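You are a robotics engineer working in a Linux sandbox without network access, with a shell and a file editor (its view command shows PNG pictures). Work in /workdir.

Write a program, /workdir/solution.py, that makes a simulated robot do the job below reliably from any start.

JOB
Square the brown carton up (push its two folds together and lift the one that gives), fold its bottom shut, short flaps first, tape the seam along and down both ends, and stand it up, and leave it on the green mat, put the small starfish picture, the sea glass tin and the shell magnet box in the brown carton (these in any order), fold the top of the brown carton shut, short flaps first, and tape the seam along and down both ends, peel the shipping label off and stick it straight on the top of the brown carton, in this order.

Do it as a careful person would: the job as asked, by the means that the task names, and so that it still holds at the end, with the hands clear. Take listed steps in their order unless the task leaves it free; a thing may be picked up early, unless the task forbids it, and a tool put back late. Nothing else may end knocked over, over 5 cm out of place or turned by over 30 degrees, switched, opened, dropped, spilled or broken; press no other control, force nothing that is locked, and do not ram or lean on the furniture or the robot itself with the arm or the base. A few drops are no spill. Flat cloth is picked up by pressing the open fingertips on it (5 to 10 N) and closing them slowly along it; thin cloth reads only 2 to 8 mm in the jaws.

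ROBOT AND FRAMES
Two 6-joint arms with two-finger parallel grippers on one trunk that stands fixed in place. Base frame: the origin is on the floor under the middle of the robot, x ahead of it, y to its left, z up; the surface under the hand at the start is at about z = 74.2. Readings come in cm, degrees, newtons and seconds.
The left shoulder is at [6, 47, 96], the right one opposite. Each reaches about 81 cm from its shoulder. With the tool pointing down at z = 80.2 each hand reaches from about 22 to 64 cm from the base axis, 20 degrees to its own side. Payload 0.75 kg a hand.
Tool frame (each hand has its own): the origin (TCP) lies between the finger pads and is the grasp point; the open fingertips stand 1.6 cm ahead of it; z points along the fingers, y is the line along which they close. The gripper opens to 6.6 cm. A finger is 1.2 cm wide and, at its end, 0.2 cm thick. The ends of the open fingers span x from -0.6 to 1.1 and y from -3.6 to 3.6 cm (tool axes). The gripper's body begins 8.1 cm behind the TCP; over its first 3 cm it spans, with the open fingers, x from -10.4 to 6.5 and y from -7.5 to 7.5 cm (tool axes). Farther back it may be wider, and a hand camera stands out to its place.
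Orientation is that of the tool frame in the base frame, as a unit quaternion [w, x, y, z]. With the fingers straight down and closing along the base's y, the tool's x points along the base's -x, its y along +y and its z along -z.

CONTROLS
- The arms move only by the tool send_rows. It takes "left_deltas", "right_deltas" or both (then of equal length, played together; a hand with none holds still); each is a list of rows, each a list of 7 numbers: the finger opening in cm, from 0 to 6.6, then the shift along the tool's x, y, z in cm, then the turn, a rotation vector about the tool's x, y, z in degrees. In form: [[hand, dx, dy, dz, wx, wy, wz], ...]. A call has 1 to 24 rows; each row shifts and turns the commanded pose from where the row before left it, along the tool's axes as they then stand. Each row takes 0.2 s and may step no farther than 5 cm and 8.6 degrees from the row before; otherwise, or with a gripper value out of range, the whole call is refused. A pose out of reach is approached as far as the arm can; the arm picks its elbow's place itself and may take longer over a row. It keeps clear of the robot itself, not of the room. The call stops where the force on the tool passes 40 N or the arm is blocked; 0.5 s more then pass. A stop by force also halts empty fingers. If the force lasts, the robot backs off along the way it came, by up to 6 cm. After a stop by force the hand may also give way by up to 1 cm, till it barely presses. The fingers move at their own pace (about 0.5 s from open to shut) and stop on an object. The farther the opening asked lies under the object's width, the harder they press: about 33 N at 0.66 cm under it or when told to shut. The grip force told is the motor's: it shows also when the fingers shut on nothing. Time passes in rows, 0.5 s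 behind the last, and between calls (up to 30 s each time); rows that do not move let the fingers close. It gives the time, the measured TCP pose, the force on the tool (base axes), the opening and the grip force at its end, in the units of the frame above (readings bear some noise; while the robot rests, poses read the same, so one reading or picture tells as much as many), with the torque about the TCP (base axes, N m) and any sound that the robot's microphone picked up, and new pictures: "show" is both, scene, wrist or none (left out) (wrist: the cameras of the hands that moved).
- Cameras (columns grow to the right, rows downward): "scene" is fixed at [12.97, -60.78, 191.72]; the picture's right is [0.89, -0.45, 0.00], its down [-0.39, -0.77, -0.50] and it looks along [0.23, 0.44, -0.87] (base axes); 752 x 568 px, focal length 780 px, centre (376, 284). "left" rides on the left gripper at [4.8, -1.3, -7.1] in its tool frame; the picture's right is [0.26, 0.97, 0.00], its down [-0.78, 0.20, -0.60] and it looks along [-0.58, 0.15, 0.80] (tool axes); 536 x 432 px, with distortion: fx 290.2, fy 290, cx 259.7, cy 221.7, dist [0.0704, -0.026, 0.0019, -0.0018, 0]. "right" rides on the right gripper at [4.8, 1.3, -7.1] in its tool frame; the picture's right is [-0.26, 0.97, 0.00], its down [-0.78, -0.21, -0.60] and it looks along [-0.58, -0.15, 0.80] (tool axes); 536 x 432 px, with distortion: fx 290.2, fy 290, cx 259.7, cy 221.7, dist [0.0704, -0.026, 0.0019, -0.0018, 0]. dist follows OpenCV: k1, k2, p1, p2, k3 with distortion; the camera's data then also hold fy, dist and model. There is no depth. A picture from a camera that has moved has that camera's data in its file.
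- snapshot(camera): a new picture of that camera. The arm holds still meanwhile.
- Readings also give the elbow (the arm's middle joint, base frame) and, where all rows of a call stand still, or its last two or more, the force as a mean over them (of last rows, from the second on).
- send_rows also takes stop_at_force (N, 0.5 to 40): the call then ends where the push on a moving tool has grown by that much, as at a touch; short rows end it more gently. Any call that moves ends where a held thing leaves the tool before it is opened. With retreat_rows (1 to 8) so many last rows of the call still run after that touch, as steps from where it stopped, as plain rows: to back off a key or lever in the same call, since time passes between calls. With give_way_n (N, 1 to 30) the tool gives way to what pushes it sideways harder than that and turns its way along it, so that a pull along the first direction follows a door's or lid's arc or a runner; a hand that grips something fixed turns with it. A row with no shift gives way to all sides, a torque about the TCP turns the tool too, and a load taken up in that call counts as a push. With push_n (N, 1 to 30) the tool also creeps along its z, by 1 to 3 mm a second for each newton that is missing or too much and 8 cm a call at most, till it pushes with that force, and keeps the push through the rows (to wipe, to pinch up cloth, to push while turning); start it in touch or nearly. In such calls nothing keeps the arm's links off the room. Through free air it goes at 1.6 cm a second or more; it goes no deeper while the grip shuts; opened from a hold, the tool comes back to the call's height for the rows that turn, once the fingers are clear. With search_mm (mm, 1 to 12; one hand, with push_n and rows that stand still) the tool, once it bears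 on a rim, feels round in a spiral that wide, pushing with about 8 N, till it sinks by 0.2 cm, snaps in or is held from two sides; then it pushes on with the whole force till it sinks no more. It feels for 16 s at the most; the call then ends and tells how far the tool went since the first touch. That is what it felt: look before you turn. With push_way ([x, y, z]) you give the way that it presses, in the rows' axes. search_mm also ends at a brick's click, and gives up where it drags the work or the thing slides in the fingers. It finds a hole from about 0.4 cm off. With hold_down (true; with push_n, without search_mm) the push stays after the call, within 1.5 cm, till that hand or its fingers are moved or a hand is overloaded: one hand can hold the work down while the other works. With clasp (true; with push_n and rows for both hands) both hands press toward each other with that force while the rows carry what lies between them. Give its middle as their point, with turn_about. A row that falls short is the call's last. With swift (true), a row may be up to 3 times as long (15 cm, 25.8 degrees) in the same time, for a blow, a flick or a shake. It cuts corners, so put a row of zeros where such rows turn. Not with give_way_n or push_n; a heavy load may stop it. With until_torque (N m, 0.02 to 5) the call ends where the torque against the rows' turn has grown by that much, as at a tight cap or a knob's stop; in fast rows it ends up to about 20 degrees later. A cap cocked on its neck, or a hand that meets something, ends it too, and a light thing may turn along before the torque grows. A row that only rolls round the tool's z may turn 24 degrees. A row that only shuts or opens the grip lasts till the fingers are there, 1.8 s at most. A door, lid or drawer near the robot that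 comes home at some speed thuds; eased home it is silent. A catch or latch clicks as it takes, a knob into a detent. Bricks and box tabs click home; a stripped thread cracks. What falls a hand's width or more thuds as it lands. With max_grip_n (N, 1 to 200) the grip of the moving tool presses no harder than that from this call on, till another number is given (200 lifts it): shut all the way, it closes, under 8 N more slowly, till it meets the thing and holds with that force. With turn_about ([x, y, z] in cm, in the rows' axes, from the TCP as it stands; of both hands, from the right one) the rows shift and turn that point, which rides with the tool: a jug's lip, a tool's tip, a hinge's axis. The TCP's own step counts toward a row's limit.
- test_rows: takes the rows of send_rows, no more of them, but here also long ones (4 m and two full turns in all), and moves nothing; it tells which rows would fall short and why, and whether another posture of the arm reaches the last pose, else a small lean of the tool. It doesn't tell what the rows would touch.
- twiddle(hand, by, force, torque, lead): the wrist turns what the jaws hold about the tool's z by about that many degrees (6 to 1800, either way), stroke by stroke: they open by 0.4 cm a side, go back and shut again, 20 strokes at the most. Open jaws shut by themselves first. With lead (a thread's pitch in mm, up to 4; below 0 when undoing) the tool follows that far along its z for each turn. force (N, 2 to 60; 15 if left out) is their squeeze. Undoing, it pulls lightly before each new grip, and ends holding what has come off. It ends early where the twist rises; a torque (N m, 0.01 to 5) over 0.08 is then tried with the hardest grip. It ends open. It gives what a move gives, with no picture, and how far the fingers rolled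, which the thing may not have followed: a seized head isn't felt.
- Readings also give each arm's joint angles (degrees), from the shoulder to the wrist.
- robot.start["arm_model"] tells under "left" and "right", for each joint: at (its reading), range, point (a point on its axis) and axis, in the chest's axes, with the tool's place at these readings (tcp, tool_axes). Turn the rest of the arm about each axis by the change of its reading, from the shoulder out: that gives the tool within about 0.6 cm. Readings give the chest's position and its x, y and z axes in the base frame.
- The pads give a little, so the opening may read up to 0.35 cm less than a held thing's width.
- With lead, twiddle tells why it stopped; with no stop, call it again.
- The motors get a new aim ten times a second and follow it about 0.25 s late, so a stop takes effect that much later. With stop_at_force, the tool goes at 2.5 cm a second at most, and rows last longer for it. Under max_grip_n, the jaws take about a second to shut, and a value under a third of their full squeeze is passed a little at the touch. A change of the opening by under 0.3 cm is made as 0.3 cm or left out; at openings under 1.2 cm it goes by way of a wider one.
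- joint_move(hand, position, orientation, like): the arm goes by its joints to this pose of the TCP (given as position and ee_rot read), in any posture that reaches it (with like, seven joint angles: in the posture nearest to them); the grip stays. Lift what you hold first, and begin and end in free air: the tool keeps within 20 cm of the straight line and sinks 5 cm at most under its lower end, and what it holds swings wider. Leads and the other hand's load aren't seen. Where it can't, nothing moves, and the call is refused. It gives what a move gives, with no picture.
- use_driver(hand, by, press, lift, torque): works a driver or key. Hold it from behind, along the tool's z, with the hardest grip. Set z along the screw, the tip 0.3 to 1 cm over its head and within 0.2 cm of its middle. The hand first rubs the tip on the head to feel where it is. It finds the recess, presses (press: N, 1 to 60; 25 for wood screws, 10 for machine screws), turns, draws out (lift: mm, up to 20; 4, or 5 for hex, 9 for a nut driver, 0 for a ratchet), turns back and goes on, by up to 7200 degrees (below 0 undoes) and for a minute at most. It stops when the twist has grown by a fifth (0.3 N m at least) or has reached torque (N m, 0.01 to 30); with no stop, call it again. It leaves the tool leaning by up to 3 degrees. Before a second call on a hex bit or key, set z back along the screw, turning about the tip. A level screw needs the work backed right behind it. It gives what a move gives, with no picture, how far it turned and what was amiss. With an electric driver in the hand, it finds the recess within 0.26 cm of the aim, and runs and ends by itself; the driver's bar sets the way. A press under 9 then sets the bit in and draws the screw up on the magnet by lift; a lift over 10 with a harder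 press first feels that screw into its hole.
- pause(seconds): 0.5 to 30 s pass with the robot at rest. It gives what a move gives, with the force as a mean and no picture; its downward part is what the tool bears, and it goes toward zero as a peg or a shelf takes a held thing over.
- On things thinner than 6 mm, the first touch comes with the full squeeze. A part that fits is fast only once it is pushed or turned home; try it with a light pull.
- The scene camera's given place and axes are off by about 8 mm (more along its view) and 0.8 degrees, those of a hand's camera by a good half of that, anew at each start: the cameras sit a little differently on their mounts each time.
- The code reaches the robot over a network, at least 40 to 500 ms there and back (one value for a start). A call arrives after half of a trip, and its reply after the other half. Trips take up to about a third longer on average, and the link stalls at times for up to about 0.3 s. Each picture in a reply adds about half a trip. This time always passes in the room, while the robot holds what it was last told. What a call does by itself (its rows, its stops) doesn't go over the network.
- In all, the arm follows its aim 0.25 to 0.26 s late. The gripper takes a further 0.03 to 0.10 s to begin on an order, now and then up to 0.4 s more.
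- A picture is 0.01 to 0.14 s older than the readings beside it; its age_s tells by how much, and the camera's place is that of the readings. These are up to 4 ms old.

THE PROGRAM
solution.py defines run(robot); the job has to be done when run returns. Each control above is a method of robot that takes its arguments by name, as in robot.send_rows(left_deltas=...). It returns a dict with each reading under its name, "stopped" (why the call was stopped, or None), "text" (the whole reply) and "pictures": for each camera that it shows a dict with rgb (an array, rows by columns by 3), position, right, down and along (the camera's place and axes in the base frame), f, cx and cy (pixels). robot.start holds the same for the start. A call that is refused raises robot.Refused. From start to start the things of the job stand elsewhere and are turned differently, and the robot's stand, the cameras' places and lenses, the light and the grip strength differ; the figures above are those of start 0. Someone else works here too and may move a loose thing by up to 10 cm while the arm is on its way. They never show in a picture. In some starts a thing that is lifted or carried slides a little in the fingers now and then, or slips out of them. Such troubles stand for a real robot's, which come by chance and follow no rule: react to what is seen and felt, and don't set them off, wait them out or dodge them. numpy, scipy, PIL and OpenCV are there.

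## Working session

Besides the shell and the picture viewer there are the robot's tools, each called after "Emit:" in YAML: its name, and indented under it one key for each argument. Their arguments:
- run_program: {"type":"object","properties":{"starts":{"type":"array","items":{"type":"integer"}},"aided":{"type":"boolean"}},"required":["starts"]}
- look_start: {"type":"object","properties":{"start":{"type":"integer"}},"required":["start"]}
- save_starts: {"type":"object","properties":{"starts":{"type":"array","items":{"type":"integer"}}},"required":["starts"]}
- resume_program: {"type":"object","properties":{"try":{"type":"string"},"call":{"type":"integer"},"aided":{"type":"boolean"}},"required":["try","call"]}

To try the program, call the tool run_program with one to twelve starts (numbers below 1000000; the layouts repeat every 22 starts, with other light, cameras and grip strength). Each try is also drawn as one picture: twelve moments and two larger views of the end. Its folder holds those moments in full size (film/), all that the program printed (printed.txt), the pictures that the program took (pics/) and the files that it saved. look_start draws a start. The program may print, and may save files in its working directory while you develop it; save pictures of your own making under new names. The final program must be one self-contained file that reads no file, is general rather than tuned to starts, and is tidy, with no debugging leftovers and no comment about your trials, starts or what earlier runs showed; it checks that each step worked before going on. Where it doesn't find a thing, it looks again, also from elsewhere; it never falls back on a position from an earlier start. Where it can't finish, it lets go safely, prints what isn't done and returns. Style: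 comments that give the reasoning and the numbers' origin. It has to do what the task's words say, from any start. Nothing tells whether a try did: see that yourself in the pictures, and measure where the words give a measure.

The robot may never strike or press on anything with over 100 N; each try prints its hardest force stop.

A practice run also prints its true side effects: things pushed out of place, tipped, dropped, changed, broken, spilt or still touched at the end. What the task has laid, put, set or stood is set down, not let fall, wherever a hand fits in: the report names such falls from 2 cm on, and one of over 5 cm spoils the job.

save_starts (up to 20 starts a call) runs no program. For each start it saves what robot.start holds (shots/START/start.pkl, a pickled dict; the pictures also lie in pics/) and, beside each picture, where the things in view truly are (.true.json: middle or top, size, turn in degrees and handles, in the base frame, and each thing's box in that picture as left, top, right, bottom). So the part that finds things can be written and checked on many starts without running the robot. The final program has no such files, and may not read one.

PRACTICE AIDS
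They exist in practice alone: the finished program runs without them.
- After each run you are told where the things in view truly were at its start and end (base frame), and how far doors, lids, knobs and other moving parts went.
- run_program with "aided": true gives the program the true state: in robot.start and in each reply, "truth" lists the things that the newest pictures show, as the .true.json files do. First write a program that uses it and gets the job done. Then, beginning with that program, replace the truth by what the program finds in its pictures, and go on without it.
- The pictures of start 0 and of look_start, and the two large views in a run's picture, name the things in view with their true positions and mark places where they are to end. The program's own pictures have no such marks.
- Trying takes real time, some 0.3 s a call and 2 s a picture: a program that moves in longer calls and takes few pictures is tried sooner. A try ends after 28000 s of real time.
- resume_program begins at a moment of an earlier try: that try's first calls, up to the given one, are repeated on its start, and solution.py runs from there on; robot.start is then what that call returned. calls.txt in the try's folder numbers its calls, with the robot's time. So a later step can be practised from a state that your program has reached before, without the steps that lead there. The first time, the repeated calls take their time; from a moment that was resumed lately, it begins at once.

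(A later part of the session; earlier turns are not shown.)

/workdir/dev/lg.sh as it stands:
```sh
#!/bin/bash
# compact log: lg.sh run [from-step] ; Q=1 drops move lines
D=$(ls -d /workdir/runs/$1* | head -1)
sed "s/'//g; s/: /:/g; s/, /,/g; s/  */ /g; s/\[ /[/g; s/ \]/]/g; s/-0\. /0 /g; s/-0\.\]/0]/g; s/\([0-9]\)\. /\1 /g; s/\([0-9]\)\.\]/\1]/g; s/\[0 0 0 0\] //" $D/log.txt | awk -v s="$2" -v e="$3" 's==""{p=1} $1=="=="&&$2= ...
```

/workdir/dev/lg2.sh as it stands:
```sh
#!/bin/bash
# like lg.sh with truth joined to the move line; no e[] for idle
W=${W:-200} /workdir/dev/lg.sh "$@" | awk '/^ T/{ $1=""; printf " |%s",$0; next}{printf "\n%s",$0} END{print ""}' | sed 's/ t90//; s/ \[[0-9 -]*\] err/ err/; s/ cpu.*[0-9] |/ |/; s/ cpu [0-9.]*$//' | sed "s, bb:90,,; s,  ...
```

```bash
cd /workdir && cat src/g_square.py dev/harness.py dev/y1.py; cat dev/dr.sh dev/set.sh dev/sum.sh
```

```text
# ----------------------------------------------------------------------------
# Squaring the carton up and standing it on its top flaps.
# ----------------------------------------------------------------------------
SPRUNG = 76  # the skew that the carton keeps by itself


class Squaring(Sight):
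    def reach_for_carton(self, paths_for, grip, **loose):
        """Bring the hands to the paths for the carton; it may be moved meanwhile, so look again from there."""
        for _ in range(4):
            self.approach(paths_for(self.carton), grip)
            moved = self.find_carton(**loose)
            paths = paths_for(self.carton)
            if moved < 1.5:
                self.approach({arm: path for arm, path in paths.items() if not arm.leads_into(path)}, grip)
                self.go({arm: path[0] for arm, path in paths.items()}, 1)
                return paths
        raise Trouble("the carton does not stay in its place")

    def squaring_paths(self, carton):
        """Fingertip poses, in a frame under the middle of the lower wall: the walls are 22 and 15 cm."""
        base = level_pose(carton.x, carton.y, carton.turn, MAT) @ pose(-X * HALF_SHORT * cos(carton.skew))

        def at(x, z, tilt):
            return base @ tip_at(vec(x, 0, z), pointing(X, tilt, -Y))

        def fold(angle, out=0.0):
            """The right fold swings round the lower wall's right edge, against the flank of the finger.

            That flank has to face the left fold: if it faced higher, the carton would ride up it.
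            """
            aside, under = np.interp(angle, (2, 10, 45), (0.3, 0, 0.2)), np.interp(angle, (2, 10, 45), (0.35, 0.45, 1.2))
            return at(11 + aside + out + 15 * cos(angle), CARD - under + 15 * sin(angle), np.interp(angle, (10, 45), (-22, -5)))

        first = carton.skew if carton.skew > 8 else 2
        # The left fingertip stands on the mat; its hand leans back before the left wall rises against it.
        left = [at(-13, 7, 30), at(-12.5, 1.5, 30), at(-12.3, 0, 30), at(-11.3, 0, 30)]
        right = [shifted(fold(first, 2), 6 * Z), shifted(fold(first, 1.5), Z), fold(first, 1.2), fold(first)]
        for angle in np.interp(range(7), (0, 1, 2, 6), (first + 8, first + 17, first + 27, 92)):
            left.append(at(-11.2, 0, np.interp(angle, (50, 92), (30, 45))))
            right.append(fold(angle))
        # Let go at 90 degrees it would fall flat again.  Folded on to 130 it springs back to about 76.
        for angle in (6, 12, 20, 28, 37, 45, 30, 15, 5, 0):
            left.append(at(11 - 21.9 * cos(angle), 0.4 + 21.9 * sin(angle), 45 + angle / 4))
            right.append(at(10.7, 14.3, -8 - angle / 2))
        left += [at(-12.5, 2, 45), at(-15, 8, 45)]
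        right += [at(16, 14.3, -15), at(19, 20, -15)]
        return {self.left: left, self.right: right}

    def slide_carton(self, goal):
        """Slide the flat or shut carton under two fingertips, which grip it better than the mat does."""
        def paths_for(carton):
            flat = carton.stance == "lying"
            top = level_pose(carton.x, carton.y, carton.turn, MAT + 0.9) if flat else shifted(carton.rim, CARD * Z)
            spots = ((-10, 0), (11, 0)) if flat else ((-7, 4.5), (7, -4.5))  # beside the tape
            return {arm: [arm.reaching(place(top, (*spot, z))) for z in (6, 2, 0)] for arm, spot in zip(self.arms, spots)}

        for force in (6, 9, 12):
            if norm(vec(self.carton.x - goal.x, self.carton.y - goal.y)) < 1.2 and abs(self.carton.turn - goal.turn) < 4:
                break
            paths = self.reach_for_carton(paths_for, 0)
            start, push = self.carton, {arm: -force * Z for arm in self.arms}
            way = [paths_for(start.changed(share * vec(goal.x - start.x, goal.y - start.y, goal.turn - start.turn, 0)))
                   for share in (0.25, 0.5, 0.75, 1)]
            self.go({arm: path[1:] for arm, path in paths.items()}, 1)
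            self.press(push)
            self.go({arm: [paths[arm][2] for paths in way] for arm in self.arms}, 1, 2)
            self.let_up(*self.arms)
            self.go({arm: path[0] for arm, path in way[-1].items()})
            self.find_carton(goal)

    def squaring_place(self):
        """Where both hands have the most room: mostly aslant, with the right fold beside the gun's slim handle."""
        def room(carton):
            paths = [(arm, path[1:18:2]) for arm, path in self.squaring_paths(carton).items()]
            paths.append((self.left, self.standing_path(carton.squared(SPRUNG))))
            return min(arm.room(path, self.things()) for arm, path in paths)

        places = [self.carton.but(x=x, y=y, turn=turn) for x, turn in ((37, -120), (38.5, -115), (41, -110))
                  for y in (-10, -8.5, -11.5, -7, -13)]
        return max(places, key=lambda carton: min(room(carton), 2))

    def square_up(self):
        left, right = self.arms
        for force in (22, 27, 30):
            if self.carton.skew < 8:
                self.slide_carton(self.squaring_place())
            paths = self.reach_for_carton(self.squaring_paths, 0)
            along = self.carton.frame[:3, 0] * (force if self.carton.skew < 12 else 3)

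            def run(first, last, step, **options):
                self.go({arm: path[first:last + 1] for arm, path in paths.items()}, step, **options)

            run(1, 1, 1)
            self.settle(left, right)
            run(2, 2, 0.4, push={left: -4 * Z})
            self.settle(right)
            run(3, 3, 0.4)
            # Nearly flat, the carton only starts to open under about 20 N; lifted without that it tips as a plank.
            self.press({left: along - 4 * Z, right: -along})
            run(4, 4, 0.4)
            run(5, 6, 0.7, push={left: along / 10 - 2 * Z, right: -along / 10})
            run(7, 10, 0.7, push={left: 0 * Z, right: 0 * Z})
            run(11, 22, 0.7)
            self.carton = self.carton.squared(SPRUNG)
            self.park(right, left)
            self.find_carton(self.carton, self.carton.squared(4), skew=20)
            if self.carton.skew > 60:
                return
        raise Trouble("the carton did not square up")

    def taping_place(self, stance):
        """Across the right arm's line of reach, and so near that its shoulder bears the gun at the far end."""
        return Carton(stance, np.clip(self.mat[0, 3] - 3, 40, 42), -7, -47)

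    def standing_path(self, carton):
        goal = self.taping_place("on flaps")
        at = vec(HALF_SHORT * cos(carton.skew) - 6.5, HALF_SHORT * sin(carton.skew) + CARD / 2, HALF_WALL + FLAP - 2)
        R = axes((sin(20), 0, -cos(20)), x=-X)  # this slant keeps the forearm's roll in range
        # The hand comes in sloping by 12 degrees, which keeps the wrist off the robot's platform.
        reach = [carton.frame @ pose(at + back * Z, rot(X, -12) @ R) for back in (5, 0)]
        # The carton hangs from the flap's crease and droops, so it is carried high until it is upright.
        return reach + [shifted(blend(carton.frame, goal.frame, share), lift * Z) @ pose(at, R) for share, lift in
                        ((0, 7), (0.2, 11), (0.4, 11), (0.6, 10), (0.8, 8), (1, 5), (1, 1.5), (1, -0.2))]

    def stand_on_top_flaps(self):
        """Take the upper bottom flap between the left fingers and swing the carton upright under it."""
        left = self.left
        for _ in range(4):
            path = self.reach_for_carton(lambda carton: {left: self.standing_path(carton)}, 4, skew=5)[left]
            lying, upright = self.carton, self.taping_place("on flaps").but(skew=self.carton.skew)
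            self.go({left: path[1]}, 1)
            self.settle(left)
            self.set_grip(0, left, max_grip_n=200)
            try:
                left.carry(0.12)
                self.go({left: path[2:-1]}, 2, 5)
                self.settle(left)
                self.go({left: path[-1]}, 0.5)
                left.carry()
                states = [upright]
            except Slipped:
                states = [lying, lying.but(x=upright.x, y=upright.y, turn=-85), upright, upright.but(turn=-85)]
            self.set_grip(4, left)
            self.go({left: left.aim @ pose(-7 * Z)})
            self.carton = states[0]
            self.park(left)
            self.find_carton(*states, skew=8)
            if self.carton.stance == "on flaps":
                return
        raise Trouble("the carton could not be stood on its top flaps")


# ======================= DEV HARNESS =======================
import pickle, time, traceback, glob
np.set_printoptions(precision=1, suppress=True, linewidth=200)
import builtins
def log(*a):
    with open('log.txt','a') as f: builtins.print(*a,file=f)
def print(*a):
    import sys
    builtins.print(*a)
    if sys.exc_info()[1]: log('TROUBLE',' '.join(x.name for x in traceback.extract_tb(sys.exc_info()[2]) if x.name not in('g','h','attempt')),type(sys.exc_info()[1]).__name__,str(sys.exc_info()[1])[:150])
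class Spy:
    def __init__(s,robot,n=0):
        s._r=robot; s.start=robot.start; s.Refused=robot.Refused; s.n=n; s.tr={}; s.job=None; s.rd=np.eye(4); s.quiet=False; s.last=None; s.seen(robot.start)
    def seen(s,o):
        s.fresh={t['name'].replace('brown carton ',''):dict(t) for t in o.get('truth',[])}
        j=s.job
        if j and j.sightings and 'green mat' in s.tr and j.mat is not None and hasattr(j,'calibrated'):
            T=j.mat@inv(level_pose(*s.tr['green mat']['top'][:2],0))
            for n,t in s.fresh.items():
                if n!='green mat':
                    for k in('centre','top','handles'):
                        if k in t and np.size(t[k]) and not isinstance(t[k][0],dict): t[k]=np.round(place(T,t[k]),1).tolist()
                    if 'yaw' in t: t['yaw']+=heading(T[:,0])
        s.tr.update(s.fresh)
    def line(s):
        m='    T '+' '.join(''.join(w[0] for w in n.split()[:2])+':%.0f'%t['now'] for n,t in sorted(s.fresh.items()) if 'now' in t and abs(t['now'])>1.5 and n not in('right wall','back wall'))
        c=s.fresh.get('brown carton')
        if c: m+=' C%s y%.0f t%.0f'%(c['centre'],c['yaw'],c['tilt'])
        g=s.fresh.get('blue tape gun'); j=s.job
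        if g and j and j.right.weight and g.get('handles'):
            G=inv(j.gun_grip@inv(s.rd)); h=g['handles'][0]; h=h['at'] if isinstance(h,dict) else h
            a,b=place(inv(G),vec(*g['centre']))-(0,0,76.9),place(inv(G),vec(*h))-(0,0,76.9); d=a-b
            m+=' G[%.1f %.1f %.1f] tw%.0f,%.0f'%(*a,heading(d)-heading((9.38,1.66)),heading((d[0],d[2])))
        if m!=s.last: log(m)
        s.last=m
    def __getattr__(s,name):
        def call(**kw):
            if name=='send_rows' and SHOW and not s.quiet and 'show' not in kw: kw['show']=SHOW
            o=getattr(s._r,name)(**kw); s.n+=1; s.seen(o)
            for l in o['text'].split('\n'):
                if l and not l.startswith(('left_','right_','chest','time','left joints','right joints','taken','stopped','stops so far')): log(s.n,'!!',l[:200])
            if o.get('stopped'): log(s.n,'STOP',o['stopped'][:130])
            if name=='send_rows' and not s.quiet:
                out=''
                for a in s.job.arms:
                    if a.name+'_deltas' in kw:
                        r=a.fk(np.delete(o[a.name+'_joint angles'],2)+a.zero); p=place(r,a.point); s.rd=r if a.name=='right' else s.rd
                        out+=' %s%s e%s F%s g%.2g'%(a.name[0],np.round(p,1),np.round(p-place(a.aim,a.point),1),np.round(o[a.name+'_wrist_force']).astype(int),o[a.name+'_gripper_width'])
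                log(s.n,out)
                if s.fresh: s.line()
            return o
        return call
SHOW=None
KINDS={k.name:k for k in list(globals().values()) if isinstance(k,Kind)}
def flat(v):
    if isinstance(v,Kind): return '__kind:'+v.name
    if isinstance(v,dict): return {flat(k):flat(x) for k,x in v.items()}
    if isinstance(v,(list,tuple,set)): return type(v)(flat(x) for x in v)
    if hasattr(v,'__dict__') and type(v).__name__ in globals(): return {'__cls':type(v).__name__,'__id':id(v),**flat(v.__dict__)}
    return v
def unflat(v,seen):
    if isinstance(v,str) and v.startswith('__kind:'): return KINDS[v[7:]]
    if isinstance(v,dict) and '__cls' in v:
        if v['__id'] not in seen:
            o=seen[v['__id']]=object.__new__(globals()[v['__cls']]); o.__dict__.update({k:unflat(x,seen) for k,x in v.items() if not k.startswith('__')})
        return seen[v['__id']]
    if isinstance(v,dict): return {unflat(k,seen):unflat(x,seen) for k,x in v.items()}
    if isinstance(v,(list,tuple,set)): return type(v)(unflat(x,seen) for x in v)
    return v
def key(o): return 'ck_%s.pkl'%'_'.join('%.1f'%x for x in (*o['left_position'],*o['right_position']))
def state(j): return flat({k:v for k,v in j.__dict__.items() if k not in('robot','reply')})
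def ckpt(j,name):
    pickle.dump((j.robot.n,j.reply['time_s'],name,j.robot.tr,state(j)),open('ck_%d.pkl'%j.robot.n,'wb')); log('==',name,'call',j.robot.n,'t %.0f'%j.reply['time_s'])
def begin(robot,cls,ck=None):
    spy=Spy(robot)
    if 'scene' not in spy.start.get('pictures',{}): spy.start={**spy.start,'pictures':pickle.load(open('/workdir/shots/0/start.pkl','rb'))['pictures']}
    j=cls(spy); spy.job=j; j.at=None
    if ck:
        best=None
        for f in glob.glob('/workdir/runs/%s/ck_%d.pkl'%ck if isinstance(ck,tuple) else '/workdir/runs/%s_*/ck_*.pkl'%ck):
            c=pickle.load(open(f,'rb')); d=c[4]; e=np.abs(d['left']['motors']-j.left.motors).sum()+np.abs(d['right']['motors']-j.right.motors).sum()+abs(c[1]-robot.start['time_s'])
            if best is None or e<best[0]: best=e,f,c
        spy.n,_,name,t,d=best[2]; spy.tr={**t,**spy.tr}; j.__dict__.update(unflat(d,{})); j.at=name; j.scene_as_told=d.get('scene_as_told',j.scene); log('resumed',best[1],name,'%.1f'%best[0])
        for a in j.arms: a.__dict__.update({**Arm(a.name).__dict__,**a.__dict__})
    return j
def snap(j,c='scene'): j.robot.snapshot(camera=c); j.robot.line()
def hush(f):
    def g(s,*a,**k):
        q=s.robot.quiet; s.robot.quiet=True
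        try: return f(s,*a,**k)
        finally: s.robot.quiet=q
    return g
for _n in ('travel','settle'): setattr(Mover,_n,hush(getattr(Mover,_n)))
def after(cls,name,g):
    f=getattr(cls,name)
    def h(s,*a,**k):
        t=time.process_time()
        try: r=f(s,*a,**k)
        except Trouble as e: log('  ',name,'raised',e); raise
        g(s,r,time.process_time()-t,*a,**k); return r
    setattr(cls,name,h)
def true_carton(j):
    t=j.robot.tr; c=t.get('brown carton'); i=t.get('inside')
    if not i: return ''
    s=t['left wall']['now'] if 'left wall' in t else 0
    if j.carton.stance=='lying':
        p=vec(*c['centre'])+rot(Z,c['yaw'])@X*7.5*cos(s) if 'brown carton' in j.robot.fresh else vec(*i['top'])+rot(Z,i['yaw'])@vec(7.5*cos(s),4.24,0)
    else: p=vec(*c['centre'])+rot(Z,c['yaw']+(s if j.carton.stance=='on flaps' else -s))@X*7.6
    k=j.carton; return 'err [%.1f %.1f] turn %.1f skew %.0f'%(k.x-p[0],k.y-p[1],wrap(k.turn-(c or i)['yaw'],180),k.skew-s)+('' if 'brown carton' in j.robot.fresh else ' (stale)')
def show_carton(j,*a,**k):
    c=j.carton; log('   carton [%.1f %.1f] turn %.1f skew %.0f'%(c.x,c.y,c.turn,c.skew),np.round(c.flaps),true_carton(j),'agree %.2f'%MATCH[-1][0],'misfit %.0f'%MATCH[-1][1],'cpu %.1f'%a[1]); j.robot.line()
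MATCH=[]
after(View,'match',lambda s,r,t,*a,**k: MATCH.append((r[1],s.misfit)))
after(Sight,'find_carton',show_carton); after(Sight,'find_mat',show_carton)
def _cal(j,r,t,*a):
    j.calibrated=1
    m=j.robot.tr.get('green mat'); log('   calib',[sum(s[0] is a for s in j.sightings) for a in j.arms],'mat',j.mat[:2,3]-(m['top'][:2] if m else 0),'%.1f'%heading(j.mat[:,0]),j.left.zero,j.right.zero); show_carton(j,r,t)
after(Sight,'calibrate',_cal)
TRUE={'starfish picture':'small starfish picture','tape gun':'blue tape gun'}
def _spot(j,M,t,view,kind,*a):
    T=j.robot.tr.get(TRUE.get(kind.name,kind.name))
    if M is None: log('   spot',kind.name,'none %.2f'%view.score)
    else: log('   spot',kind.name,'%.2f'%view.score,M[:2,3],'%.0f'%heading(M[:,0]),*(['err',M[:2,3]-T['centre'][:2],'%.0f'%wrap(heading(M[:,0])-T['yaw']-90*(kind is LABEL))] if T else []))
after(Sight,'spot',_spot)
def _look(j,v,t,arm=None):
    with open('looks.pkl','ab') as f: pickle.dump((j.robot.n,arm.name if arm else 'scene',v.pose,np.packbits(v.clear>0),flat({k:x for k,x in j.__dict__.items() if k in('mat','carton','places','held')}),[(a.read,a.width,a.q_read) for a in j.arms],j.robot.fresh),f)
after(Sight,'look',_look)
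def _gun(j,r,t,*a):
    log('   in hand',r[0],'agree %.2f'%r[1]); j.robot.rd=j.right.read; j.robot.last=None; j.robot.line()
after(Closing,'fit_gun',_gun)
after(Sight,'is_still_there',lambda j,r,t,arm,kind: log('   still there',kind.name,r))
def _search(v,r,t,kind,*a):
    if kind.name=='label': log('   label on top',r[0],'%.2f'%r[1])
after(View,'search',_search)
after(Loading,'floor_covered',lambda j,r,t: log('   covered %.0f'%r))
after(Closing,'end_is_bare',lambda j,r,t,arm: log('   bare',arm.name,r))
after(Job,'back_off',lambda j,r,t: log('   backed off',j.robot.n))
def _tape(s,f=Closing.tape_up): log('== tape%s call'%('2'*(s.carton.stance=='on bottom')),s.robot.n,'t %.0f'%s.reply['time_s']); return f(s)
Closing.tape_up=_tape
def steps(j,todo,until=None):
    names=[n for n,_ in todo]
    try:
        for n,f in todo[names.index(j.at) if j.at else 0:]:
            ckpt(j,n)
            if n==until: break
            if not j.attempt(n,f): log('GAVE UP',n); break
        else: ckpt(j,'end')
    except Exception: log(''.join(traceback.format_exc().splitlines(True)[-7:]))
def which(robot):
    for n in range(20):
        s=pickle.load(open('/workdir/shots/%d/start.pkl'%n,'rb'))
        if norm(np.subtract(s['left_position']+s['right_position'],robot.start['left_position']+robot.start['right_position']))<0.3 and np.abs(s['pictures']['scene']['position']-np.array(robot.start['pictures']['scene']['position'])).max()<0.02: return n
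def once(cls,name,g,count=1,when=lambda *a:True):
    f=getattr(cls,name); left=[count]
    def h(s,*a,**k):
        r=f(s,*a,**k)
        if left[0] and when(s,*a): left[0]-=1; log('INJECT after',name); g(s,*a)
        return r
    setattr(cls,name,h)
def drop(j,arm,w): j.set_grip(w,arm); j.set_grip(0,arm)
def fail(j,*a): raise Trouble('injected')
def run(robot):
    n=which(robot) if not CK else None
    j=begin(robot,Job,CK); j.exp=getattr(j,'exp',EXP.get(n,'')); log('start',n,j.exp)
    if 'G' in j.exp: once(Closing,'take_gun',lambda j:drop(j,j.right,3.2),1); once(Closing,'take_gun',lambda j:drop(j,j.right,2.6),1,lambda j:j.carton.stance=='on bottom')
    if 'I' in j.exp:
        for k in ITEMS: once(Loading,'pick_up',lambda j,k:drop(j,j.left,6),1,lambda j,a,k=k:a is k)
    if 'J' in j.exp:
        f=Closing.crease; Closing.crease=lambda s,p,w,m:f(s,p,w,128 if m>140 and s.carton.stance=='on flaps' and max(s.carton.flaps[:2])<30 else m)
    if 'F' in j.exp:
        once(Closing,'pinch_and_bend',fail); once(Closing,'gun_sits_well',fail); once(Loading,'pick_up',fail)
        once(Mover,'feel',fail,1,lambda j,arm,way,r:j.carton.stance=='on bottom' and way@j.carton.rim[:3,0]>0)
    names='start survey square stand calib fold turn spread load fold2 peel lay smooth clear'.split()
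    steps(j,[(n,f) for n,(_,f) in zip(names,j.steps())],UNTIL)
EXP={}
CK=None; UNTIL=None; INSPECT=False
#!/bin/bash
# dry run from the very start on two cores, leaving solution.py as it was
cd /workdir; sed "s/^CK=.*/CK=None; UNTIL=${U:-None}; INSPECT=False/" dev/y1.py > /tmp/y.py; cat src/[a-y]_*.py dev/harness.py /tmp/y.py > tmp/solution.py
export M=${M:-8} C=${C:-1} OMP_NUM_THREADS=1 OPENBLAS_NUM_THREADS=1
echo "$@" | xargs -n1 -P2 timeout 280 python3 dev/dry.py
#!/bin/bash
# set.sh CK UNTIL INSPECT
cd /workdir; sed -i "s/^CK=.*/CK=$1; UNTIL=${2:-None}; INSPECT=${3:-False}/" dev/y1.py; dev/mk.sh dev/y1.py
#!/bin/bash
# one or two lines per start of a batch
cd /workdir/runs; for r in $(ls -d $1_* | sort -t t -k3 -n); do echo "## ${r#*start} $(grep -h '^==' $r/log.txt | tail -1 | cut -c4-) | $(grep -h 'STOP\|thud\|INJECT\|GAVE\|bare.*True' $r/log.txt | sed 's/STOP stopped in row//; s/; the commanded.*//; s/!! heard://; s/the held thing left the tool/LEFT/; s/ hand)//' | cut -c1-60 | tr '\n' ';' | cut -c1-300)"; grep -h TROUBLE $r/log.txt | cut -c9-200; grep -q 'File "' $r/log.txt && { grep 'File "' $r/log.txt | sed 's/.*, in //' | tr '\n' ' '; grep -v '^$' $r/log.txt | tail -1 | cut -c1-200; }; done
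```

```bash
cd /workdir && cat dev/f.sh; W=150 dev/lg2.sh 078_start3 tape turn | grep -v '^    T' | cut -c1-130 | head -130
```

```text
f () 
{ 
    W=170 dev/lg2.sh $1 start | awk -v a=$2 -v b=$3 '{n=$1+0; if(n>0)c=n; if(c>=a&&c<=b)print}' | sed 's/ [a-z][a-z]:[-0-9]*//g' | cut -c1-170
}

== tape call 291 t 671
 spot tape gun 0.84 [48.4 -39.4] -7 err [-0.3 0.1] 0
297 r[44.9 -41.5 80.8] e[0.1 -0.1 -0.1] F[-2 0 0] g5 | bt:-3 ft:4 C[33.7,-12.4,86.6] y-51
298 r[44.9 -41.5 80.3] e[0.1 -0.1 -0.1] F[-1 -1 2] g5
299 r[45.1 -41.2 79.8] e[0.3 0 -0.1] F[0 1 1] g5
300 r[45.1 -41.2 79.2] e[0.2 0 -0.2] F[0 0 1] g5
301 r[45 -41.2 78.6] e[0.2 -0.1 -0.2] F[0 0 1] g5
302 r[45.1 -41 78.2] e[0.2 0 0] F[2 0 2] g5
303 r[45 -40.9 77.7] e[0.1 -0.1 0] F[1 0 1] g5
304 r[45.1 -40.9 77.1] e[0.1 -0.1 -0.1] F[-1 0 1] g5 | bt:-3 ft:4 C[33.6,-12.4,86.6] y-51
305 r[45.1 -40.7 76.5] e[0.2 0 -0.2] F[0 0 2] g5
306 r[45.1 -40.7 76.1] e[0.2 -0.1 0] F[0 -1 1] g5
307 r[45.2 -40.5 75.5] e[0.2 -0.1 0] F[0 1 2] g5
308 r[45.1 -40.4 75] e[0.1 -0.1 0] F[0 0 2] g5
309 r[45.3 -40.4 75] e[0.3 0 0] F[-2 0 6] g2.3
310 r[61.9 -49.7 76.5] e[0.2 -0.3 0] F[-2 1 -3] g2.2 | bt:-3 ft:4 C[33.6,-12.5,86.6] y-51 G[-0.1 0.1 -0.1] tw-0,-4
 in hand [0 0.2 1.8 1] agree 0.99 | bt:-3 ft:4 C[33.6,-12.5,86.6] y-51 G[-0.1 0.0 -0.1] tw0,-4
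313 r[61.9 -49.7 84.7] e[0 -0.3 -0.7] F[0 2 -6] g2.2 | bt:-3 ft:4 C[33.6,-12.5,86.6] y-51 G[-0.1 0.0 -0.1] tw-0,-5
 in hand [0 0.2 1.8 -0.8] agree 0.95 | bt:-3 ft:4 C[33.6,-12.5,86.6] y-51 G[-0.4 -0.0 0.1] tw-0,-0
321 r[50.8 -20.3 95.8] e[0 0 0.4] F[-3 0 -4] g2.2 | bt:-3 ft:4 C[33.6,-12.5,86.6] y-51 G[-0.2 0.1 -0.1] tw0,-5
 carton [39.9 -7.4] turn -50.7 skew 90 err [0.3 0.4] turn -0.2 skew 1 agree 0.98 misfit 2886 | bt:-3 C[33.6,-12.5,86.6] y-51 G[-0.
324 r[49.5 -18.9 87.9] e[0.2 0 0.7] F[0 -1 -2] g2.2 | bt:-3 C[33.6,-12.5,86.6] y-51 G[-0.3 0.1 -0.2] tw-0,-5
326 r[48.7 -18.3 86.8] e[-0.1 0 -0.4] F[4 0 -5] g2.2 | bt:-3 C[33.6,-12.5,86.6] y-51 G[-0.2 0.1 -0.2] tw0,-6
327 r[48.5 -18 86.9] e[-0.1 0 -0.3] F[3 0 -6] g2.2 | bt:-3 C[33.6,-12.5,86.6] y-51 G[-0.3 0.0 -0.2] tw0,-5
328 r[48.2 -17.8 86.7] e[-0.2 -0.1 -0.5] F[4 0 -7] g2.2 | bt:-3 C[33.6,-12.5,86.6] y-51 G[-0.3 -0.0 -0.2] tw-0,-6
329 r[48 -17.5 86.6] e[-0.1 0 -0.6] F[4 0 -6] g2.2 | bt:-3 C[33.6,-12.5,86.6] y-51 G[-0.3 0.0 -0.2] tw-0,-5
330 r[47.7 -17.2 86.6] e[-0.2 0 -0.6] F[3 0 -6] g2.2 | bt:-3 C[33.6,-12.5,86.6] y-51 G[-0.3 0.1 -0.2] tw0,-5
331 r[47.7 -17.2 86.5] e[0 -0.3 -0.7] F[4 0 -7] g2.2 | bt:-3 C[33.6,-12.5,86.6] y-51 G[-0.3 0.0 -0.2] tw0,-5
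332 r[47.6 -17.1 86.4] e[0.2 -0.5 -0.8] F[5 -2 -6] g2.2 | bt:-3 C[33.6,-12.5,86.6] y-51 G[-0.4 0.1 -0.2] tw0,-6
333 r[47.3 -17 86.5] e[-0.5 0.1 -0.7] F[5 -4 -6] g2.2 | C[33.6,-12.5,86.6] y-51 G[-0.3 0.1 -0.2] tw3,-6
334 r[47 -16.5 87.8] e[-0.8 0.6 -0.4] F[2 -2 -6] g2.3 | bt:-3 C[33.6,-12.5,86.6] y-51 G[-0.3 0.3 -0.2] tw6,-6
335 r[47.3 -16.5 90.9] e[-0.5 0.6 -0.2] F[1 -2 -7] g2.3 | bt:-3 C[33.6,-12.5,86.6] y-51 G[-0.4 0.3 -0.2] tw7,-5
336 r[48.2 -17.9 86.9] e[-0.2 0 -0.3] F[3 1 -4] g2.3 | bt:-3 C[33.6,-12.5,86.6] y-51 G[-0.5 0.4 -0.2] tw6,-6
337 r[46.9 -16.4 86.8] e[-0.9 0.7 -0.4] F[5 -3 -6] g2.3 | C[33.6,-12.5,86.6] y-51 G[-0.3 0.4 -0.2] tw6,-6
338 r[46.7 -16.2 87.8] e[-1.1 0.8 -0.4] F[1 -2 -8] g2.4 | C[33.6,-12.5,86.6] y-51 G[-0.4 0.5 -0.3] tw7,-6
339 !! heard:rip
339 r[47 -16.4 90.9] e[-0.8 0.7 -0.2] F[1 -3 -8] g2.4 | bt:-3 C[33.6,-12.5,86.6] y-51 G[-0.4 0.5 -0.2] tw9,-5
340 r[47 -16.5 92] e[-0.8 0.6 0.1] F[1 0 -7] g2.4 | bt:-3 C[33.6,-12.5,86.6] y-51 G[-0.4 0.4 -0.2] tw8,-5
341 r[47.1 -16.3 93.4] e[-0.6 0.6 0.1] F[1 0 -6] g2.4 | bt:-3 C[33.6,-12.5,86.6] y-51 G[-0.4 0.5 -0.2] tw8,-6
342 r[46.4 -15.4 93.4] e[-0.1 0.2 0] F[5 -1 -4] g2.3 | bt:-3 C[33.6,-12.5,86.6] y-51 G[-0.2 0.4 -0.1] tw5,-4
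343 !! heard:rip
343 r[46.6 -15.8 92.7] e[0.4 -0.6 -0.1] F[7 -3 6] g2.2 | bt:-3 C[33.6,-12.5,86.6] y-51 G[-0.2 0.3 -0.1] tw4,-4
344 r[46 -14.8 93] e[1.4 -1.6 0.2] F[7 -8 6] g2.3 | bt:-3 C[33.6,-12.5,86.6] y-51 G[-0.4 0.4 -0.0] tw7,-4
345 r[42.3 -10.1 93.6] e[2.4 -2.7 0.8] F[6 -9 10] g3.1 | bb:91 fb:91 lb:94 rb:95 C[33.9,-12.3,86.6] y-51 G[-0.5 1.9 -0.2] tw24,-6
TROUBLE close_end _tape tape_up tape_seam roll Trouble the roller has caught
346 STOP stopped (right hand):the arm was blocked; the commanded pose is now the measured one
348 l[35.5 -0.7 92.1] e[0 0 0.1] F[-1 0 1] g6.6 | C[33.9,-12.3,86.6] y-51 G[-0.5 2.2 -0.2] tw23,-5
349 l[32.3 3 95.9] e[0 -0.2 -1] F[2 -2 0] g6.6 | C[28.5,-4.7,86.6] y-49 G[0.8 0.6 -0.1] tw0,-5
350 r[44.5 -12.9 98.4] e[-0.1 0 -1.3] F[1 0 -7] g2.2 | C[28.5,-4.7,86.6] y-49 G[0.9 0.1 -0.2] tw-1,-5
351 !! heard:snap
355 r[61.7 -46.3 76.8] e[-0.1 -0.1 0.6] F[-3 0 0] g2.2 | C[28.5,-4.7,86.6] y-49 G[1.0 -0.0 0.1] tw-0,-0
356 r[44.7 -40.1 75.3] e[0 0.2 0.3] F[-2 0 2] g5 | C[28.5,-4.7,86.6] y-49
357 r[44.3 -41.5 81.8] e[-0.3 0.2 -0.1] F[-1 1 -2] g5
 backed off 362
 carton [34.3 0.4] turn -48.5 skew 90 err [0.1 0.2] turn 0.0 skew 0 agree 0.98 misfit 1675 | C[28.5,-4.7,86.6] y-49
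 carton [32.1 -1.3] turn -48.9 skew 90 err [0.2 0.1] turn 0.7 skew 0 agree 0.98 misfit 1067 | C[26.1,-6.3,86.5] y-50 t89
 carton [31.5 -1.4] turn -46.4 skew 90 err [0.1 0.2] turn 0.1 skew 0 agree 0.99 misfit 1059 | bt:-3 ft:3 C[25.8,-6.7,86.6] y-47
381 l[35.8 2.6 92.1] e[0.3 0.2 0.2] F[3 -3 3] g0.04 r[27.8 -5.1 91.8] e[0.3 0 -0.1] F[1 2 -1] g0 | bt:-2 ft:2 C[25.6,-6.6,86.6] y-
382 l[32.6 0.1 92.1] e[-0.4 0.1 -0.3] F[1 1 0] g0.04 r[30.4 -3 92] e[0.4 -0.2 -0.4] F[0 2 -2] g0 | ft:2 lw:92 C[24.9,-7.4,86.6] y-
383 l[32.3 0 92.1] e[-0.7 0 -0.3] F[0 0 -2] g0.06 r[30.5 -3 92] e[0.5 -0.2 -0.3] F[1 0 -1] g0
384 l[32.6 0 92] e[-0.4 0 0.1] F[-2 2 11] g0.06 r[30.5 -3 91.7] e[0.4 -0.2 -0.2] F[0 0 5] g0 | ft:2 lw:91 C[25.0,-7.4,86.6] y-50
385 r[30.5 -2.9 91.8] e[0.5 -0.2 -0.1] F[1 -1 6] g0
 carton [30.5 -2.2] turn -47.7 skew 90 err [-0.1 0.1] turn 1.8 skew -2 agree 0.98 misfit 1012
388 l[34.9 2.1 99.7] e[-0.3 0.1 -1.2] F[0 0 -2] g0.06 | lw:91 C[25.0,-7.3,86.6] y-50
389 l[26.3 4.5 98.3] e[0 0.3 -1.1] F[1 -2 -1] g6.6
393 l[26.6 4.1 94.5] e[0.2 0 0.1] F[0 0 2] g6.6
394 l[26 4.1 91.9] e[0.5 0.7 0.1] F[-4 10 23] g6.5 | lw:91 C[25.0,-7.4,86.6] y-50
395 r[27.2 -5.4 96.9] e[0.1 0 0] F[2 2 -1] g0 | ft:2 lw:91 C[24.8,-7.5,86.6] y-50
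== tape call 395 t 850
 spot tape gun 0.83 [48.4 -39.3] -7 err [-0.2 0] -1
403 r[44.5 -41.4 80.8] e[-0.3 -0.1 -0.1] F[-4 0 0] g5 | ft:2 lw:91 C[24.8,-7.5,86.5] y-50 t89
405 r[45.2 -41.3 80.6] e[0.3 0 0.2] F[1 -1 0] g5
406 r[45 -41.2 80.1] e[0.2 0 0.2] F[1 1 2] g5
407 r[45 -41.1 79.4] e[0.1 0 0.1] F[1 0 1] g5
408 r[45 -41.1 78.8] e[0.1 -0.1 0] F[0 0 2] g5
409 r[45.1 -40.9 78.3] e[0.2 0 0] F[0 0 2] g5
410 r[45.1 -40.8 77.7] e[0.2 0 0] F[0 0 2] g5
411 r[45 -40.7 77.1] e[0.1 -0.1 -0.1] F[1 0 1] g5
412 r[45 -40.6 76.4] e[0 0 -0.2] F[0 0 1] g5
413 r[45.1 -40.5 76] e[0.2 0 -0.1] F[1 0 3] g5
414 r[45 -40.4 75.4] e[0 0 -0.2] F[0 1 2] g5
415 r[45 -40.3 74.9] e[0 0 -0.1] F[0 0 2] g5
416 r[45 -40.3 74.9] e[0 0 -0.1] F[-1 -1 9] g2.3
417 r[62.2 -49.3 76.5] e[0.4 -0.1 0.1] F[-2 2 -3] g2.2 | ft:2 lw:91 C[24.8,-7.5,86.5] y-50 t89 G[0.1 0.0 -0.0] tw0,-5
 in hand [0 0.5 1.3 1] agree 0.98 | ft:2 lw:91 C[24.8,-7.5,86.5] y-50 t89 G[0.1 -0.0 -0.1] tw-0,-5
420 r[61.9 -49.2 84.7] e[0 0 -0.7] F[0 0 -7] g2.2 | ft:2 lw:91 C[24.8,-7.5,86.5] y-50 t89 G[0.1 0.1 0.0] tw0,-5
 in hand [0 0.5 1.3 -4.8] agree 0.94 | ft:2 lw:91 C[24.8,-7.5,86.5] y-50 t89 G[-0.1 0.0 0.3] tw-0,0
427 r[41.7 -14.9 95.5] e[-0.3 -0.1 0.1] F[-3 -2 -3] g2.2 | ft:2 lw:91 C[24.8,-7.5,86.5] y-50 t89 G[0.1 -0.0 -0.4] tw-0,-9
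 carton [30.6 -2.3] turn -48.2 skew 90 err [0.1 0.2] turn 1.4 skew -1 agree 0.93 misfit 7379 | lw:91 C[24.8,-7.5,86.5] y-50 t89 G[
430 r[40.5 -13.4 87.6] e[-0.1 0 0.4] F[1 0 -3] g2.2 | lw:91 C[24.8,-7.5,86.5] y-50 t89 G[0.1 -0.0 -0.4] tw-0,-10
434 r[40.2 -13 87.4] e[0.3 -0.2 0.2] F[4 1 -7] g2.2 | lw:91 C[24.8,-7.6,86.5] y-50 t89 G[0.0 -0.0 -0.5] tw-0,-10
435 r[40 -12.7 87.4] e[0.3 -0.2 0.2] F[3 1 -8] g2.2 | lw:91 C[24.8,-7.6,86.5] y-50 t89 G[0.1 -0.0 -0.4] tw-0,-10
436 r[39.9 -12.4 87.5] e[0.4 -0.1 0.3] F[3 1 -5] g2.2 | lw:91 C[24.8,-7.6,86.5] y-50 t89 G[0.1 -0.1 -0.4] tw-0,-10
437 r[39.6 -12.1 87.5] e[0.3 -0.1 0.3] F[2 1 -6] g2.2 | lw:91 C[24.8,-7.6,86.5] y-50 t89 G[0.1 -0.1 -0.4] tw-1,-9
438 r[39.4 -11.8 87.5] e[0.4 -0.1 0.3] F[3 2 -6] g2.2 | lw:91 C[24.8,-7.6,86.5] y-50 t89 G[0.0 -0.1 -0.4] tw-1,-9
439 r[39.1 -11.8 87.5] e[0.3 -0.3 0.3] F[3 1 -6] g2.2 | lw:91 C[24.8,-7.6,86.5] y-50 t89 G[0.1 -0.0 -0.4] tw-0,-10
440 r[39.2 -11.7 87.4] e[0.6 -0.4 0.2] F[4 -1 -6] g2.2 | lw:91 C[24.8,-7.6,86.5] y-50 t89 G[0.1 0.0 -0.4] tw0,-9
441 r[39.2 -11.6 87.4] e[0.8 -0.6 0.2] F[5 -1 -6] g2.2 | lw:91 C[24.8,-7.6,86.5] y-50 t89 G[0.1 0.0 -0.4] tw0,-10
442 r[38.7 -11.4 87.5] e[-0.1 0 0.3] F[4 -2 -6] g2.2 | lw:91 C[24.8,-7.6,86.5] y-50 t89 G[0.0 0.2 -0.4] tw2,-9
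443 r[38.4 -11.4 88.5] e[-0.4 0.1 0.3] F[3 -3 -8] g2.3 | lw:91 C[24.8,-7.6,86.5] y-50 t89 G[-0.0 0.2 -0.5] tw4,-10
444 r[38.6 -11.2 91.6] e[-0.2 0.3 0.5] F[2 -2 -7] g2.3 | lw:91 C[24.8,-7.6,86.5] y-50 t89 G[-0.0 0.3 -0.5] tw6,-10
445 r[39.8 -12.2 87.7] e[0.4 -0.1 0.5] F[1 0 -2] g2.3 | lw:91 C[24.8,-7.6,86.5] y-50 t89 G[-0.0 0.4 -0.4] tw6,-10
446 r[38.5 -11 87.6] e[-0.3 0.4 0.4] F[5 -2 -7] g2.3 | lw:91 C[24.8,-7.6,86.5] y-50 t89 G[0.0 0.3 -0.5] tw6,-11
447 r[38.3 -11 88.5] e[-0.5 0.4 0.3] F[3 -2 -8] g2.3 | lw:91 C[24.8,-7.6,86.5] y-50 t89 G[-0.0 0.4 -0.4] tw7,-10
448 r[38.4 -11 91.6] e[-0.4 0.4 0.5] F[2 -3 -8] g2.4 | lw:91 C[24.8,-7.6,86.5] y-50 t89 G[-0.1 0.4 -0.4] tw7,-10
449 r[39.7 -12.3 87.8] e[0.3 -0.1 0.6] F[0 0 -3] g2.3 | lw:91 C[24.8,-7.6,86.5] y-50 t89 G[0.1 0.4 -0.4] tw6,-9
450 r[38.4 -11.1 87.6] e[-0.4 0.4 0.4] F[6 -4 -6] g2.3 | lw:91 C[24.8,-7.6,86.5] y-50 t89 G[0.1 0.4 -0.4] tw6,-10
451 r[37.9 -10.9 88.6] e[-0.9 0.5 0.4] F[3 -2 -8] g2.4 | lw:91 C[24.8,-7.6,86.5] y-50 t89 G[0.0 0.6 -0.4] tw9,-10
452 r[38.1 -10.9 91.6] e[-0.7 0.5 0.5] F[2 -3 -7] g2.4 | lw:91 C[24.8,-7.6,86.5] y-50 t89 G[-0.0 0.6 -0.3] tw10,-10
453 r[39.8 -12.3 87.8] e[0.3 -0.1 0.6] F[2 -1 -2] g2.3 | lw:91 C[24.8,-7.6,86.5] y-50 t89 G[0.2 0.4 -0.4] tw6,-9
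454 r[41.9 -15.2 95.4] e[-0.1 -0.2 0] F[0 0 -7] g2.3 | lw:91 C[24.8,-7.6,86.5] y-50 t89 G[0.2 0.4 -0.3] tw7,-9
458 r[62.1 -46 76.6] e[0.3 0.1 0.4] F[-3 -1 -1] g2.2 | lw:91 C[24.8,-7.6,86.5] y-50 t89 G[0.5 0.0 0.2] tw0,-0
459 r[45 -40.1 75.3] e[0.4 0.1 0.3] F[-2 0 1] g5 | lw:91 C[24.8,-7.6,86.5] y-50 t89
460 r[45 -41.5 81.6] e[0 0.1 -0.2] F[0 1 -2] g5
 spot tape gun 0.83 [48.3 -39] -7 err [-0.3 0.1] -0
465 r[44.6 -41.1 81.1] e[-0.2 0.1 0.2] F[-3 1 0] g5
467 r[44.8 -40.9 80.4] e[0 0.1 0] F[-3 0 0] g5
468 r[45.2 -40.9 80] e[0.4 0.1 0.2] F[1 0 1] g5
469 r[45.1 -40.7 79.4] e[0.3 0.1 0.1] F[1 0 2] g5
470 r[45.1 -40.7 79] e[0.3 0.1 0.2] F[1 0 1] g5
471 r[45.1 -40.6 78.4] e[0.3 0 0.2] F[0 0 0] g5
472 r[45.1 -40.5 77.8] e[0.2 0.1 0.1] F[0 0 2] g5
473 r[45 -40.5 77.2] e[0.1 0 0.1] F[0 -1 1] g5
474 r[44.9 -40.3 76.6] e[0 0.1 -0.1] F[-1 0 1] g5
475 r[45 -40.1 76.1] e[0.1 0.1 0] F[0 0 2] g5
476 r[44.9 -40.1 75.3] e[0 0 -0.2] F[-2 0 1] g5
477 r[45 -40.1 74.9] e[0 0 -0.1] F[-1 -2 1] g5
478 r[45 -40 74.9] e[0.1 0 -0.1] F[-2 0 4] g2.3
479 r[62.1 -48.7 76.5] e[0.3 0.2 0] F[-3 1 -2] g2.2 | lw:91 C[24.8,-7.6,86.5] y-50 t89 G[-0.1 0.0 -0.1] tw-0,-4
```

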